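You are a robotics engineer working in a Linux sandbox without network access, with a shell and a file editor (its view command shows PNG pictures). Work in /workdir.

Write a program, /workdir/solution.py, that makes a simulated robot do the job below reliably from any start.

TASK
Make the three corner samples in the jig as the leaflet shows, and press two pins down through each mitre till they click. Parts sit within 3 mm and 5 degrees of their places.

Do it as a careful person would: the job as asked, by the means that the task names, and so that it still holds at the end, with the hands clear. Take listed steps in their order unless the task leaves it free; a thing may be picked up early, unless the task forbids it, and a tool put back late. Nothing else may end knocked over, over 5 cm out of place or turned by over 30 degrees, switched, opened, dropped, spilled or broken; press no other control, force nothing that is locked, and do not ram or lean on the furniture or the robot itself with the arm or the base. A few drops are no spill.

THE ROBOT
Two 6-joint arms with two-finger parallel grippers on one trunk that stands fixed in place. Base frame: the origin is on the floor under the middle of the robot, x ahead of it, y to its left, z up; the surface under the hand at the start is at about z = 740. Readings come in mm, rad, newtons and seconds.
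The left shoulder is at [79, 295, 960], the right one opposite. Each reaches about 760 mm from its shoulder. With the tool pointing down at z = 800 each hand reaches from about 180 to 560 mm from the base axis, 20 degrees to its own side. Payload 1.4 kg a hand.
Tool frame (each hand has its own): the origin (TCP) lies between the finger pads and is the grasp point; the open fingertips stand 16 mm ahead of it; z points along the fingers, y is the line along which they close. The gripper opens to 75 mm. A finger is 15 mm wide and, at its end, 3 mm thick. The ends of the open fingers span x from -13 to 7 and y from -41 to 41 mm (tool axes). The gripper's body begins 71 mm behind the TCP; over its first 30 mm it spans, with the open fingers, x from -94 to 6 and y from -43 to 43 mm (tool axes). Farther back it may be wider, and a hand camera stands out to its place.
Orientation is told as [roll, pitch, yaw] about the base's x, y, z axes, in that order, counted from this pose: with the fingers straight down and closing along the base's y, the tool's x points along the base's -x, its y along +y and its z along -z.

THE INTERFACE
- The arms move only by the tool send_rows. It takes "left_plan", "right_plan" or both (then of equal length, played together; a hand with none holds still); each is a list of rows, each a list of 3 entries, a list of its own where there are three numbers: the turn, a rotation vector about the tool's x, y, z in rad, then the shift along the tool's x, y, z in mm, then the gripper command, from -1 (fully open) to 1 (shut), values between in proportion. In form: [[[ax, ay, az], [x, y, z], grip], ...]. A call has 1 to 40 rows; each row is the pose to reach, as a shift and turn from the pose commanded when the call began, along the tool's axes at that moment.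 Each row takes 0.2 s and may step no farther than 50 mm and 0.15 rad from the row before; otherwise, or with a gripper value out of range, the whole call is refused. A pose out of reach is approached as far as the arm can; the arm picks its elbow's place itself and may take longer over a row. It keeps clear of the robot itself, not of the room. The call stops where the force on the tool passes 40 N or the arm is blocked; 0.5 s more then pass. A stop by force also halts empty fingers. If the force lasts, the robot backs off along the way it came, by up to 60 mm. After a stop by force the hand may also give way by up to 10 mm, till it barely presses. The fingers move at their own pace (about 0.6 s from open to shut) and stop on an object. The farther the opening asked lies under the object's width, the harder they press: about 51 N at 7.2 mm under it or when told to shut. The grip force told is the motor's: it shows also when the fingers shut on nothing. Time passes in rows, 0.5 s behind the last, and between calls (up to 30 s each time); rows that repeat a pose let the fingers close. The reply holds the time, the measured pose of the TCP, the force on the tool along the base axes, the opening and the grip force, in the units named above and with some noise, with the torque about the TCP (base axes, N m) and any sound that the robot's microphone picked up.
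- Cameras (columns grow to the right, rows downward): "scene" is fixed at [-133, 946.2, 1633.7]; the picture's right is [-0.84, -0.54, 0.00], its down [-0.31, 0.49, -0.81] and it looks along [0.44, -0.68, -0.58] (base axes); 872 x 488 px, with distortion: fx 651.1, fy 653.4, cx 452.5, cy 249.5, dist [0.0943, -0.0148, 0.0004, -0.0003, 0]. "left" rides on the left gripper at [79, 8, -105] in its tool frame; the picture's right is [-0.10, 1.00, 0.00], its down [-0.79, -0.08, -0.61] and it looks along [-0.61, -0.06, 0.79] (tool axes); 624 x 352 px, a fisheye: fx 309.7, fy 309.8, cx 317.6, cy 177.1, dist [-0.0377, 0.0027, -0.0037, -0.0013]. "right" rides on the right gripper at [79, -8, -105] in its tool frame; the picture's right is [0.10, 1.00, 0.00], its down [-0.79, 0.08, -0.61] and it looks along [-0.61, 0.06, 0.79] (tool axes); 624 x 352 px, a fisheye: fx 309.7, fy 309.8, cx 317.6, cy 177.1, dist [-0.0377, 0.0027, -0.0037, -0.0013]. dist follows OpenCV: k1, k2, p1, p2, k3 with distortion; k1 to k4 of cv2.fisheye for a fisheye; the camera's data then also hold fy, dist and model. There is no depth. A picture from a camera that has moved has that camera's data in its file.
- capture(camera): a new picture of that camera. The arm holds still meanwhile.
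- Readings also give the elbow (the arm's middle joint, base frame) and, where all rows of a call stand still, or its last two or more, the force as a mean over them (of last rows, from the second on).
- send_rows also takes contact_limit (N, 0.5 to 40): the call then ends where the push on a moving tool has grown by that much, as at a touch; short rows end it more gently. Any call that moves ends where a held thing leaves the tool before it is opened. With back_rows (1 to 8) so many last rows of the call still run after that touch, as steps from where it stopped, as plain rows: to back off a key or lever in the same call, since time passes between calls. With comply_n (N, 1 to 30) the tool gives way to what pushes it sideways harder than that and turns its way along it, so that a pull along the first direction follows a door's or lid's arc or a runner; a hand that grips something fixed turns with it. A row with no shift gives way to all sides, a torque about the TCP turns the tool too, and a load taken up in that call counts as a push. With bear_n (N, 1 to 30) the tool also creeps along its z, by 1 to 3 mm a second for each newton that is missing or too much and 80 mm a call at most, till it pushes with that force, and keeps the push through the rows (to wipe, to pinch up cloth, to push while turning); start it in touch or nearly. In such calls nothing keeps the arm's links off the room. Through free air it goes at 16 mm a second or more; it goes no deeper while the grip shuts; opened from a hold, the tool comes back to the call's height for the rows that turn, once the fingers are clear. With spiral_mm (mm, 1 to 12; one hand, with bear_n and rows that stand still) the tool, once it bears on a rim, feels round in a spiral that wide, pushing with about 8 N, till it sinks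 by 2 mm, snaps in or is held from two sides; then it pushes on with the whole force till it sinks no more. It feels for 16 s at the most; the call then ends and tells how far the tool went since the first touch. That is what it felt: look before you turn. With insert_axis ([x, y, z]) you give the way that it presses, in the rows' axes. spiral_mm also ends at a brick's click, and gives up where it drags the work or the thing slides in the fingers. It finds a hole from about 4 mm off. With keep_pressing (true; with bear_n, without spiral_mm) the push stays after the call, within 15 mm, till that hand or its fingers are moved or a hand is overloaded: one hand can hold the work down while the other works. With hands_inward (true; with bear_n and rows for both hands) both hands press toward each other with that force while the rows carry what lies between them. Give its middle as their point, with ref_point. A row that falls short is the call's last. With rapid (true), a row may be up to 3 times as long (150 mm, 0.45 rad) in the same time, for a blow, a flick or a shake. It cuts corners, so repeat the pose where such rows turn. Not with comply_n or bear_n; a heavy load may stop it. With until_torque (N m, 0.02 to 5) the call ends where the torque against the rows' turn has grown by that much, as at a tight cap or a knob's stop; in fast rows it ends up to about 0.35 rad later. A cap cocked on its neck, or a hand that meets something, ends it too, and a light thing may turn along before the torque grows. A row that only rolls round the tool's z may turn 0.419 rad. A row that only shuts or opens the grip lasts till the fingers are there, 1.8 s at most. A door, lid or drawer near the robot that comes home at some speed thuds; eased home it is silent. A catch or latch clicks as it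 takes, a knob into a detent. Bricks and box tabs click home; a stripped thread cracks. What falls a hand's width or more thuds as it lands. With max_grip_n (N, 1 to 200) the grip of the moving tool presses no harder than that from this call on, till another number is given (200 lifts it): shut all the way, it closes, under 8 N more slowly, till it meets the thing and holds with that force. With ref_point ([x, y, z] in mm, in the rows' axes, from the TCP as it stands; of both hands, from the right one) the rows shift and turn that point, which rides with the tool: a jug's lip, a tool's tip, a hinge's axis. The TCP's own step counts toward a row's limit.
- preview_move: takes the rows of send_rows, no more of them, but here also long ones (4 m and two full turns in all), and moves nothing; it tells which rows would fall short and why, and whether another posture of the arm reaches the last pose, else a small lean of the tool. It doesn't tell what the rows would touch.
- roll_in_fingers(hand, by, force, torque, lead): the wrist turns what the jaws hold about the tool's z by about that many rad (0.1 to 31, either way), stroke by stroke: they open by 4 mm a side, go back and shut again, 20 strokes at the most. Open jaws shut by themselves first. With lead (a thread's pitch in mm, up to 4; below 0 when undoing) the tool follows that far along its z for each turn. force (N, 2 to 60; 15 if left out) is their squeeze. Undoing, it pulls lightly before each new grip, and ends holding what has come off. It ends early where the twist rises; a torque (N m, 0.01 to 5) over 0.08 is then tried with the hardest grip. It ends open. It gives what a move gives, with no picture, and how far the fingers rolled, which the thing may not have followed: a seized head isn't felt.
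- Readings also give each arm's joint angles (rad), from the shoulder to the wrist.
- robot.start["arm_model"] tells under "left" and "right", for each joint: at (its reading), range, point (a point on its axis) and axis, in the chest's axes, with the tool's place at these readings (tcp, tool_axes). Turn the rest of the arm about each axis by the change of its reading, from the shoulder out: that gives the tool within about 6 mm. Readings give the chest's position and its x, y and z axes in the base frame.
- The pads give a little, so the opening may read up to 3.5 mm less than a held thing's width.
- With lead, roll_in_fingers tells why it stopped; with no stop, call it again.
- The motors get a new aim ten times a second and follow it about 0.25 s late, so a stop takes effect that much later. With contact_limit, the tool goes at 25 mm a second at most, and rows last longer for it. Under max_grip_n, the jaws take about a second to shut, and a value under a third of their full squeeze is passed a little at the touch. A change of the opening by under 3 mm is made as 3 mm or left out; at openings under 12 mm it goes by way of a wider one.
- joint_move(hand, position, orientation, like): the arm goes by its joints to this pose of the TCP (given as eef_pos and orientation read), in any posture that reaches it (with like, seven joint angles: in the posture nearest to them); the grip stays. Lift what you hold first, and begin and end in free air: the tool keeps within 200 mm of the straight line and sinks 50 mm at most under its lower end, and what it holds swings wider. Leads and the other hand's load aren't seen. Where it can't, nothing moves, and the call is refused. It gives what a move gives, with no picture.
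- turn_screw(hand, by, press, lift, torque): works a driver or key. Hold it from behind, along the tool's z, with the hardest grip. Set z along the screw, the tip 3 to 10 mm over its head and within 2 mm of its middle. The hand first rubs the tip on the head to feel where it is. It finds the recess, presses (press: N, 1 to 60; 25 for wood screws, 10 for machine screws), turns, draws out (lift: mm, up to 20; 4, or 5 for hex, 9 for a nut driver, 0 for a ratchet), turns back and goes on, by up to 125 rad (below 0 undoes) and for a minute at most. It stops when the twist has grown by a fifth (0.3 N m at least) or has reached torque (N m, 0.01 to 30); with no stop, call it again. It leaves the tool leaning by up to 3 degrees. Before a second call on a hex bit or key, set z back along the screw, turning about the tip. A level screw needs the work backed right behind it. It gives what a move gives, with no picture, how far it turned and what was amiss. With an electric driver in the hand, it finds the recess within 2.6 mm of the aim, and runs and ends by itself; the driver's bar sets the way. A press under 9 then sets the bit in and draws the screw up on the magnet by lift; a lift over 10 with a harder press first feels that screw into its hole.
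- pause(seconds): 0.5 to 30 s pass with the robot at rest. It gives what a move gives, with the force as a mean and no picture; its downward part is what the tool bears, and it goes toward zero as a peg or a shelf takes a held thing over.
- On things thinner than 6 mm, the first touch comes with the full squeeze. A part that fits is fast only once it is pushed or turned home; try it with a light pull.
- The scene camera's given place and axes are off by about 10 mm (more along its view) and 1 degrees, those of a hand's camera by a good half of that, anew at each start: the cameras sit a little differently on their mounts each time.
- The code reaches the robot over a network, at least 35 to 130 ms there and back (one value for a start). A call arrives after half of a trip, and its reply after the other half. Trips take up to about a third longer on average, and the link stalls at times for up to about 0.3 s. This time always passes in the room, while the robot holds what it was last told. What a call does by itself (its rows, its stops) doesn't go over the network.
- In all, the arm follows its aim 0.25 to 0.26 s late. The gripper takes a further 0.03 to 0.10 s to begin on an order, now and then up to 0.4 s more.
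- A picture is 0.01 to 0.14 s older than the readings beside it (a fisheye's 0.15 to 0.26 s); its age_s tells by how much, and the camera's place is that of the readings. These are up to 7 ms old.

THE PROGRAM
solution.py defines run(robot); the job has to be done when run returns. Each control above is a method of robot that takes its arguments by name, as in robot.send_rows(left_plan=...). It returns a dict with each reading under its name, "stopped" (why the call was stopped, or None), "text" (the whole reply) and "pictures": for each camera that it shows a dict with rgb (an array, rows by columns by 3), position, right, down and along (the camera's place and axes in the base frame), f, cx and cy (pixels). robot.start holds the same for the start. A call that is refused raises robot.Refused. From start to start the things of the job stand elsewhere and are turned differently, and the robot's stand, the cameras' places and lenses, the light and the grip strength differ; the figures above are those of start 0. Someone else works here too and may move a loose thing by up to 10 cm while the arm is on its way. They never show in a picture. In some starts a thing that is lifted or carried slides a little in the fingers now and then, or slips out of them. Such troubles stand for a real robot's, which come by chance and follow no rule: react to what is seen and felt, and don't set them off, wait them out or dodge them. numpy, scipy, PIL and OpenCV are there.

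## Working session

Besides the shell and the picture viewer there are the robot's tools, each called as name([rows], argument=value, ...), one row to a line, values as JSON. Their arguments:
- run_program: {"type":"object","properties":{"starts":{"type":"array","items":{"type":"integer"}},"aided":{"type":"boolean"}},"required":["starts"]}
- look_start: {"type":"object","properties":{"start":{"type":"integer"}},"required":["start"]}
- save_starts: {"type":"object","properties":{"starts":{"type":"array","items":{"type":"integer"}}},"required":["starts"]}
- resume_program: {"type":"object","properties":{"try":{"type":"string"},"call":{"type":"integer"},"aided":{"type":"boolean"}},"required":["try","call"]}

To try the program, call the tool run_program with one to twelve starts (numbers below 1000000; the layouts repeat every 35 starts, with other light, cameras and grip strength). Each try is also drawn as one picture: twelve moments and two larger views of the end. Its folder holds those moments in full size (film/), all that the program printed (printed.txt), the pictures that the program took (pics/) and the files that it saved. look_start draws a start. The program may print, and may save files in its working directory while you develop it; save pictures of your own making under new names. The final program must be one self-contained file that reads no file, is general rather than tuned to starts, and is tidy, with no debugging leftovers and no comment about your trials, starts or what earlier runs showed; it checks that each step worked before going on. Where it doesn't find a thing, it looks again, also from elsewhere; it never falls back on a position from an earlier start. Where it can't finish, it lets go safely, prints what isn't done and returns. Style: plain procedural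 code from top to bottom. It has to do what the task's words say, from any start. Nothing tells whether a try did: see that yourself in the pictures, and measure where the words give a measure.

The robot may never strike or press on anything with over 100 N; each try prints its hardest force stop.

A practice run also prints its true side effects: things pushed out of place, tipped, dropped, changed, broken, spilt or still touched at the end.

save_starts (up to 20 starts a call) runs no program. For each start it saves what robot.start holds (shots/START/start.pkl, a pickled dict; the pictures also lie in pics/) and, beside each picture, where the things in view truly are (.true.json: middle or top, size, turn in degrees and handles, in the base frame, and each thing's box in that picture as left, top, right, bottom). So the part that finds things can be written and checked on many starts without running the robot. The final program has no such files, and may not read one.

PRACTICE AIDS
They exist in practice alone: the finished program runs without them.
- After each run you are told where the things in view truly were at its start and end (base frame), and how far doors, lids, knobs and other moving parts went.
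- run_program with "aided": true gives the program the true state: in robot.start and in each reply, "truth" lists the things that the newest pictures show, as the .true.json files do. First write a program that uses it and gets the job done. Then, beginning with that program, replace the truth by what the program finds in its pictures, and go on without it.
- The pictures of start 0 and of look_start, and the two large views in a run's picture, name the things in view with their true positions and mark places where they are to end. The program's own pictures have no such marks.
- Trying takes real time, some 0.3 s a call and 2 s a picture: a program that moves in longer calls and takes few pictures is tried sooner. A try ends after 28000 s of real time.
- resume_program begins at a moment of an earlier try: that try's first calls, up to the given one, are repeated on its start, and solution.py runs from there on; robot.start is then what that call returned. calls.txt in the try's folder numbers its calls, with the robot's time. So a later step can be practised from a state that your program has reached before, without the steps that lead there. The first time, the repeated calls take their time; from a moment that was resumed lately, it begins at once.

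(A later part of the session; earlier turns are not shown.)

View /workdir/tmp/o.png

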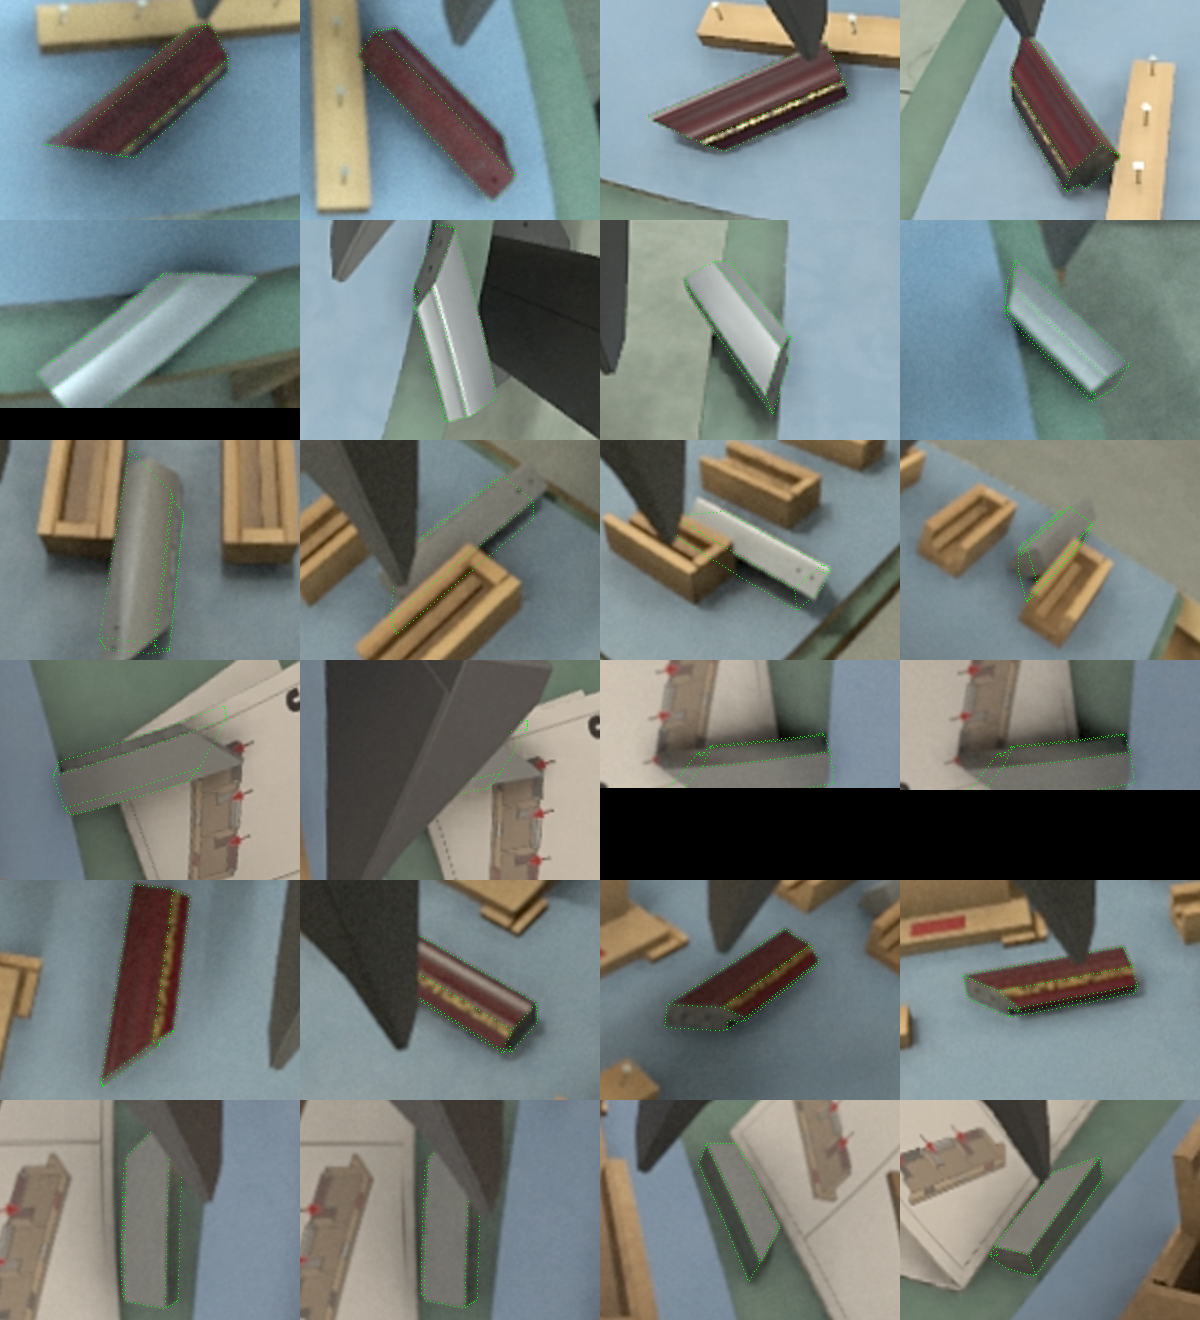

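```bash
cd /workdir; wc -l src/*.py; cat build.py; ls exp; cat exp/full.py
```

```text
   166 src/a_geom.py
   209 src/b_vision.py
   105 src/c_models.py
   364 src/d_arm.py
   368 src/e_plan.py
   334 src/f_find.py
   300 src/g_legs.py
   310 src/h_pins.py
    67 src/i_loose.py
    34 src/j_run.py
  2257 total
import sys,glob
# build.py [experiment.py]  -> solution.py
parts=sorted(glob.glob('/workdir/src/*.py')); s=''.join(open(f).read() for f in parts)
if len(sys.argv)>1:
    s="import os\nos.environ['OMP_NUM_THREADS']=os.environ['OPENBLAS_NUM_THREADS']='1'\n"+s+'\n'+open('/workdir/dev/hooks.py').read()+'\n'+open(sys.argv[1]).read()
else:
    s=''.join(l for l in s.splitlines(True) if not l.lstrip().startswith('note('))
open('/workdir/solution.py','w').write(s); compile(s,'solution.py','exec')
e1.py
e10.py
e11.py
e12.py
e13.py
e14.py
e15.py
e16.py
e17.py
e18.py
e19.py
e2.py
e20.py
e21.py
e3.py
e4.py
e5.py
e6.py
e7.py
e8.py
e9.py
full.py
legs.py
_run=run
def run(robot):
    start_dev(robot); t=time.time()
    try: _run(robot)
    finally:
        save_state(); save_sends(); _print('seated',[int(l['seated']) for l in S['legs']],'pinned',len(S['pinned']),'t %.0f'%S['reply']['clock'],'pics',DEV['n'],'cpu %.0f real %.0f'%(time.process_time(),time.time()-t))
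```

```bash
cd /workdir; cat src/h_pins.py src/j_run.py
```

```text
# ---------------------------------------------------------------- seeing the pins

def summit(scores):
    """The place of the highest score, to a fraction of a cell, and that score."""
    i, j = np.array(np.unravel_index(scores[1:-1, 1:-1].argmax(), np.array(scores.shape) - 2)) + 1
    trios = scores[i - 1:i + 2, j], scores[i, j - 1:j + 2]
    return np.array([i, j]) + [np.clip((a - c) / min(a - 2 * b + c, -1e-6) / 2, -0.5, 0.5) for a, b, c in trios], scores[i, j]


def tip_scores(picture, centre, along):
    """How well a thin bar that runs along a direction ends at each half pixel about centre."""
    v, u = np.meshgrid(np.arange(-24, 24.1, 0.5), np.arange(-18, 18.1, 0.5), indexing='ij')
    uv = centre + v[..., None] * along + u[..., None] * [along[1], -along[0]]
    patch = sample(picture['soft'], uv)
    stands_out = norm((patch - median_filter(patch, (1, 23, 1))) @ (np.eye(3) * 2 - 1 / 3))
    material = cast(seen_from(picture['pose'], world_items()) + picture['own'], pixel_rays(picture, uv.reshape(-1, 2)))[2]
    seen = cv2.erode((material == MATERIAL['blue']).reshape(u.shape).astype(np.uint8), np.ones((5, 13), np.uint8)) * 1.0
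    v, u = np.meshgrid(np.arange(-9, 9.1, 0.5), np.arange(-4.5, 4.6, 0.5), indexing='ij')
    bar, flanks = np.exp(-(u / 1.5) ** 2), (np.abs(u) > 2.4) * 1.0
    end, shaft, beyond, beside = [correlate(stands_out * seen, w) / (correlate(seen, w) + 0.1 * w.sum()) for w in (
        bar * (v < 0) * (v > -3.1), bar * (v < 0), bar * (v > 0) * (v < 3.1), flanks * (v < 3))]
    scores = np.minimum(end, 1.3 * shaft) - beyond + 0.5 * (np.minimum(shaft, 1.3 * end) - 2 * beside)
    return (scores * cv2.erode(seen, np.ones((9, 1), np.uint8)))[20:-20, 18:-18]


def correct_tip(pin, rates, miss, noise):
    """Takes a measurement into what is known of a held pin's tip."""
    gain = pin['doubt'] @ rates.T @ np.linalg.inv(rates @ pin['doubt'] @ rates.T + noise ** 2 * np.eye(len(miss)))
    pin['tip'], pin['doubt'] = pin['tip'] + gain @ miss, pin['doubt'] - gain @ rates @ pin['doubt']


def loosen_tip(pin, across, along):
    shank = np.outer(*[unit(pin['tip'] - pin['head'])] * 2)
    pin['doubt'] = pin['doubt'] + across ** 2 * (np.eye(3) - shank) + along ** 2 * shank


def see_tip(hand, pin, picture):
    """Measures the held pin's tip against the blue of the board. Tells whether it was seen."""
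    view = inv(S[hand]['mount'])
    end = pin['tip'] - 1.0 * unit(pin['tip'] - pin['head'])  # the very point is too thin to show
    centre, head = project(picture, apply(view, [end, pin['head']]))
    along = unit(centre - head)
    rates = np.array([along, [along[1], -along[0]]]) @ (project(picture, apply(view, end + 0.01 * np.eye(3))) - centre).T / 0.01
    place, score = summit(tip_scores(picture, centre, along))
    note('    tip', DEV['n'], place / 2 - [14, 9], '%.0f' % score)
    if score > 10:
        correct_tip(pin, rates, place / 2 - [14, 9], 0.3)
    return score > 10


def see_hole(picture, name, pin):
    """Measures a hole in a sample's top, unless the hand or the pin hides it."""
    view, hole = inv(picture['pose']), S['holes'][name]
    shank = project(picture, apply(view @ picture['tool'], np.linspace(pin['head'], pin['tip'], 20)))
    hidden = cast(picture['own'], unit(apply(view, hole + grid([-2.5, 2.5], [-2.5, 2.5], [0]))))[1].max() >= 0
    if hidden or norm(shank - project(picture, apply(view, hole))).min() < 6.5:
        return
    patch = sample(picture['soft'], project(picture, apply(view, hole + grid(*[np.arange(-4, 4.1, 0.25)] * 2, [0]))))
    odd = (norm(patch - np.median(patch, 0)) / norm(np.median(patch, 0))).reshape(33, 33)
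    place, strength = summit((cv2.GaussianBlur(odd, (0, 0), 2.5) - cv2.GaussianBlur(odd, (0, 0), 7))[8:-8, 8:-8])
    if strength > 0.06 and np.abs(place - 8).max() < 7.4:
        S['holes'][name] = hole + np.r_[place * 0.25 - 2, 0] * min(strength / 0.2, 0.85)
    note('    hole', DEV['n'], place * 0.25 - 2, '%.2f' % strength, (S['holes'][name] - [JIG_X, STATION_Y[name[0]] + HOLES_Y[name[1]], 0])[:2])


# ---------------------------------------------------------------- handling the pins

HEAD_IN_HAND = np.array([1.5, 0.0, 11.5])
SHOULDER = np.eye(6)[1]
PIN_SEARCH = [(0, 0), (0, 0), (-1.3, 0), (1.3, 0), (0, 1.2), (0, -1.2), (0, 0), (-2.4, 0), (-1.2, 1.2), (-1.2, -1.2),
              (1.2, 1.2), (1.2, -1.2), (2.4, 0), (0, 0)]
PRESS_SEARCH = [0, 0, -1, 0, -2, 1, -1, 0]


def pin_yaw(world, hand, head, pitch, heights):
    """The least cost, and its yaw, for a pitched tool that has a pin's head at these heights over a place."""
    towards, best = head - apply(inv(S['board']), (60, 300 * SIDE[hand], 0)), (np.inf, 0.0)
    for turn in (0, 0.3, -0.3, 0.6, -0.6, 1.0, -1.0):
        yaw = np.arctan2(towards[1], towards[0]) + turn
        T = tool_pose(head, yaw, pitch) @ shift(-HEAD_IN_HAND)
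        way = [joints_for(hand, shift(height * UP) @ T) for height in heights]
        if any(q is None for q in way):
            continue
        cost = 0.3 * turn ** 2 + 0.3 * yaw ** 2 + max(map(posture_cost, way))
        if cost < best[0] and clearance(world, hand_solids(shift(min(heights) * UP) @ T, 12)) > 0.5:
            best = cost, yaw
    return best


def plan_pin(k, name):
    """The hand and its pitch for a pin and a hole, with its yaw at each of them. None if no hand reaches both."""
    world, least, plan = obstacles(), np.inf, None
    for pitch in np.arange(0, 1.01, 0.1):
        lean_cost = 4 * pitch ** 2 + 20 * max(pitch - 0.6, 0) ** 2
        for hand in HANDS if lean_cost < least else ():
            cost, yaw = pin_yaw(world, hand, S['holes'][name] + PIN_LENGTH * UP, pitch, (-14, 16))
            pick_cost, pick_yaw = pin_yaw(world, hand, S['pins'][k], pitch, (0, 30))
            if lean_cost + cost + 0.4 * pick_cost < least:
                least, plan = lean_cost + cost + 0.4 * pick_cost, (hand, pitch, pick_yaw, yaw)
    return plan


def holds_pin(hand):
    return 1.0 < S[hand]['gap'] < 5


def take_pin(hand, k, yaw, pitch):
    """Draws a pin from the strip by its head. Gives what is known of it in the tool's frame, or None."""
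    top = S['pins'][k]
    T = tool_pose(top, yaw, pitch) @ shift(-HEAD_IN_HAND)
    for lower in (0, 1, 2):
        S[hand]['opening'] = 14.0
        move_to(hand, shift(30 * UP) @ T)
        look(hand)
        slide_to(hand, T)
        for _ in range(2):
            settle(hand, shift(-lower * UP) @ T, HEAD_IN_HAND, (0.8, 0.8, 0.02), 6)
            tool = look(hand)['tool']
        head, tip = apply(inv(tool), [top, top - PIN_LENGTH * UP]) * [1, 0, 1]
        set_gap(hand, 0.0)
        if not holds_pin(hand):
            set_gap(hand, 14.0)
        slide_to(hand, shift(22 * UP) @ T, 5)
        note('  take', k, 'gap', S[hand]['gap'], apply(inv(tool), top))
        if holds_pin(hand):
            S['pins'][k], pin = None, {'head': head, 'tip': tip, 'doubt': np.zeros((3, 3))}
            loosen_tip(pin, 1.5, 0.4)
            return pin
    return None


def inspect_pin(hand, pin, R, y):
    """Holds the pin before the blue between the strip and the jig, with the tool turned to R, and measures its tip."""
    ray = R @ unit(pin['tip'] - S[hand]['mount'][:3, 3])
    for distance in (85, 110):
        tip = np.array([-8, y + 50 * ray[1], 0]) - distance * ray
        if move_to(hand, pose(R, tip) @ shift(-pin['tip'])) and holds_pin(hand) and see_tip(hand, pin, look(hand)):
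            return


def upright_turn(hand, pin, name, yaw, pitch):
    """The tool's turn that stands the held pin upright over its hole, as nearly as the arm allows."""
    shank = pin['tip'] - pin['head']
    for more in np.linspace(np.clip(np.arctan2(shank[0], shank[2]) - pitch, -0.35, 0.35), 0, 4):
        R = tool_pose(UP, yaw, pitch + more)[:3, :3]
        if all(joints_for(hand, pose(R, S['holes'][name] + height * UP) @ shift(-pin['head'])) is not None for height in (7, 41)):
            break
    return R


def shoulder_fall(hand, point):
    """The way that a point of the tool rises with the shoulder, for each mm of height, and the mm that it sinks per rad."""
    rate = board_jacobian(hand, point)[:3, 1]
    return rate / rate[2], -rate[2]


def aim_over(hand, point, R, name, aside, pin=None):
    """Holds a point of the tool where the shoulder alone will bring it down on a hole. Gives its height, or None."""
    for attempt in range(10):
        picture = look(hand)
        if pin and not holds_pin(hand):
            break
        if pin:
            see_hole(picture, name, pin)
        place, slope = apply(picture['tool'], point), shoulder_fall(hand, point)[0]
        miss = S['holes'][name] + aside + 4.5 * slope - place
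        across = (miss - slope * miss[2])[:2]
        if norm(across) < 0.4 + 0.08 * attempt and abs(miss[2]) < 2.5:
            note('   aimed', attempt, DEV['n'], across, aside, pin_truth(name))
            return place[2] - SAMPLE_TOP
        settle(hand, pose(R, apply(tool_now(hand), point) + miss) @ shift(-point), point, (0.35, 1.8, 0.06), 5, slope)
        rest(hand)
    note('   aimed X', DEV['n'], [0, 0])
    return None


def dip(hand, point, depth):
    """Lowers a point of the tool softly, by the shoulder alone."""
    start = S[hand]['q'] + friction_lead(hand, SHOULDER)
    parts = np.linspace(0, depth, int(depth / 1.5) + 2)
    send(hand, [start + SHOULDER * part / shoulder_fall(hand, point)[1] for part in parts])


def seen_over(hand, point, name):
    """Where a point of the pushing tool is seen, counted from a hole."""
    return apply(look(hand, True)['tool'], point) - S['holes'][name]


def land(hand, point, name, height, level):
    """Lowers a point of the tool from a height till it rests, or is well under a level. Gives where it is seen then."""
    for _ in range(3):
        dip(hand, point, 4 + np.clip(height - level, 0, 9))
        place = seen_over(hand, point, name)
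        note('   dip', DEV['n'], place, S[hand]['force'], pin_truth(name))
        if place[2] < level - 4 or place[2] > height - 0.8:
            break
        height = place[2]
    return place


def sink_pin(hand, pin, name, R):
    """Leads the pin on with a light push, swaying it where it catches. Tells whether it is halfway down its hole.

    A pin in its hole bears the push somewhere on the way; one that has folded aside lets the fingers come right down.
    """
    T, height, bore = pose(R, S['holes'][name]) @ shift(-pin['head']), seen_over(hand, pin['head'], name)[2], False
    for turn in range(24):
        if height < (13.5 if bore else 8.5) or height > 20.5 and turn > 3 or not holds_pin(hand):
            break
        circle = [rot_z(2.1 * (turn + part)) @ (min(0.3 + 0.3 * turn, 3), 0, height - 2) for part in (0.5, 1)]
        follow(hand, [joints_toward(hand, shift(place) @ T) for place in circle],
               leading(hand, pin['head'], -(1 if height > 20.5 else 2.5) * UP))
        before, height = height, seen_over(hand, pin['head'], name)[2]
        bore |= 8.5 < height < 20.5 and before - height < 1.2
        note('   sink', turn, apply(DEV['T'], pin['head']) - S['holes'][name], S[hand]['force'], pin_truth(name))
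    return bore and height < 13.5


def enter_hole(hand, pin, name, R, aside):
    """Brings the held pin halfway down its hole. Tells whether it got there; if not, it is lifted out again."""
    move_to(hand, pose(R, S['holes'][name] + 16 * UP) @ shift(-pin['tip']))
    height = aim_over(hand, pin['tip'], R, name, aside, pin)
    if height is not None and -9.5 < land(hand, pin['tip'], name, height, 0)[2] < -1.3 and sink_pin(hand, pin, name, R):
        return True
    tool = look(hand, True)['tool']
    depth = SAMPLE_TOP - apply(tool, pin['tip'])[2]
    if abs(depth) < 1.3:
        correct_tip(pin, tool[2:3, :3], np.array([depth]), 0.4)
    loosen_tip(pin, 0.8 + 0.3 * max(depth, 0), 0.1 + 0.15 * min(abs(depth), 4))
    ease(hand)
    slide_to(hand, shift((max(depth, 0) + 10) * UP) @ tool_now(hand), 3)
    return False


def push_down(hand, point, name, lowest, most):
    """Pushes harder and harder with a point of the tool, till it clicks or is as low as it can get. Gives its height."""
    arm, lead, start = S[hand], leading(hand, point, -UP), tool_now(hand)
    q, top = joints_toward(hand, shift(-2 * UP) @ start), apply(start, point)[2] - SAMPLE_TOP
    for force in range(4, most + 1, 4):
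        went = send(hand, between(hand, arm['aim'], q + lead * force, 6) + [q + lead * force])
        height = seen_over(hand, point, name)[2]
        note('   push', force, apply(DEV['T'], point) - S['holes'][name], arm['force'], arm['gap'], pin_truth(name), extra())
        if S['clicked'] or height < lowest or not went:
            break
    if went:
        send(hand, between(hand, arm['aim'], joints_toward(hand, shift((height - top) * UP) @ start), 20))
    ease(hand)
    return height


def press_pin(hand, name, height, R, aside):
    """Presses a pin that stands so high with the lowest edge of the shut fingertips, if that comes down on its head."""
    edge = np.array([np.clip(0.3 - 16 * R[2, 0], 0, 6), 0, 16])
    slide_to(hand, pose(R, S['holes'][name] + (height + 12) * UP) @ shift(-edge))
    set_gap(hand, 0.0)
    rest(hand)
    start = aim_over(hand, edge, R, name, aside + height * UP)
    if start is not None and norm((land(hand, edge, name, start, height) - aside)[:2]) < 2:
        push_down(hand, edge, name, 0.6, 24)
    ease(hand)


def drive_pin(hand, pin, name, R, yaw, pitch):
    """Pushes an entered pin down by its head as far as the fingers let it, and presses it home. Tells whether it clicked."""
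    ease(hand)
    T = pose(R, S['holes'][name] + seen_over(hand, pin['head'], name)[2] * UP) @ shift(-pin['head'])
    settle(hand, T, pin['head'], (0.6, 2, 0.05), 4)
    height = max(push_down(hand, pin['head'], name, 7.5, 16), 6)
    note('   after', DEV['n'], height, pin_truth(name))
    set_gap(hand, 12.0)
    for aside in PRESS_SEARCH:
        slide_to(hand, shift(8 * UP) @ tool_now(hand))
        if S['clicked']:
            break
        press_pin(hand, name, height, tool_pose(UP, yaw, pitch)[:3, :3], rot_z(yaw) @ (aside, 0, 0))
        note('   pressed', DEV['n'], S['clicked'], pin_truth(name))
    slide_to(hand, shift(14 * UP) @ tool_now(hand))
    return S['clicked']


def lay_down_pin(hand, pin, R, y):
    """Lets go of a pin just over the board."""
    move_to(hand, pose(R, (-20, y, 25)) @ shift(-pin['tip']))
    slide_to(hand, pose(R, (-20, y, 1)) @ shift(-pin['tip']))
    set_gap(hand, 14.0)
    back_off(hand)


def set_pin(k, name):
    """Brings a pin from the strip through a hole. Tells whether it clicked home."""
    plan = plan_pin(k, name)
    note('pin', name, plan and (plan[0], np.round(plan[1:], 2)), 't %.0f' % S['reply']['clock'], DEV.update(hole=name) or '')
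    if plan is None:
        return False
    hand, pitch, pick_yaw, yaw = plan
    park(OTHER[hand])
    pin, S['clicked'], taken = take_pin(hand, k, pick_yaw, pitch), False, tool_pose(UP, pick_yaw, pitch)[:3, :3]
    for aside in PIN_SEARCH if pin else ():
        inspect_pin(hand, pin, taken, PIN_PLACES[k][1])
        if not holds_pin(hand):
            note('  PIN LOST', extra())
            return False
        R = upright_turn(hand, pin, name, yaw, pitch)
        if enter_hole(hand, pin, name, R, rot_z(yaw) @ (*aside, 0)):
            return drive_pin(hand, pin, name, R, yaw, pitch)
    if pin:
        lay_down_pin(hand, pin, taken, PIN_PLACES[k][1])
    return False


# ---------------------------------------------------------------- the job

def station_legs(colour):
    return [leg for leg in S['legs'] if leg['colour'] == colour]


def do_job():
    """The leaflet's steps: the uprights, the lying legs, the outer pins and the inner pins."""
    survey()
    if S['board'][0, 3] > 555:
        draw_board_near()
    for kind in LEG_AXES:
        for colour in 2 * LEG_COLOURS:
            upright, lying = station_legs(colour)
            leg = upright if kind == 'upright' else lying
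            if not leg['seated'] and (leg is upright or upright['seated']):
                seat_leg(leg)
    from_left = sorted(S['holes'], key=lambda name: -S['holes'][name][1])
    for name in S['holes']:
        if all(leg['seated'] for leg in station_legs(name[0])) and set_pin(from_left.index(name), name):
            S['pinned'].append(name)


def run(robot):
    begin(robot)
    do_job()
    for hand in HANDS:
        park(hand)
    undone = [f"the {leg['colour']} {leg['kind']} leg is not in the jig" for leg in S['legs'] if not leg['seated']]
    undone += [f"the {colour} sample's {('outer', 'inner')[k]} pin is not home" for colour, k in S['holes']
               if (colour, k) not in S['pinned']]
    print('Not done: ' + '; '.join(undone) + '.' if undone else 'All three samples are made and pinned.')
```

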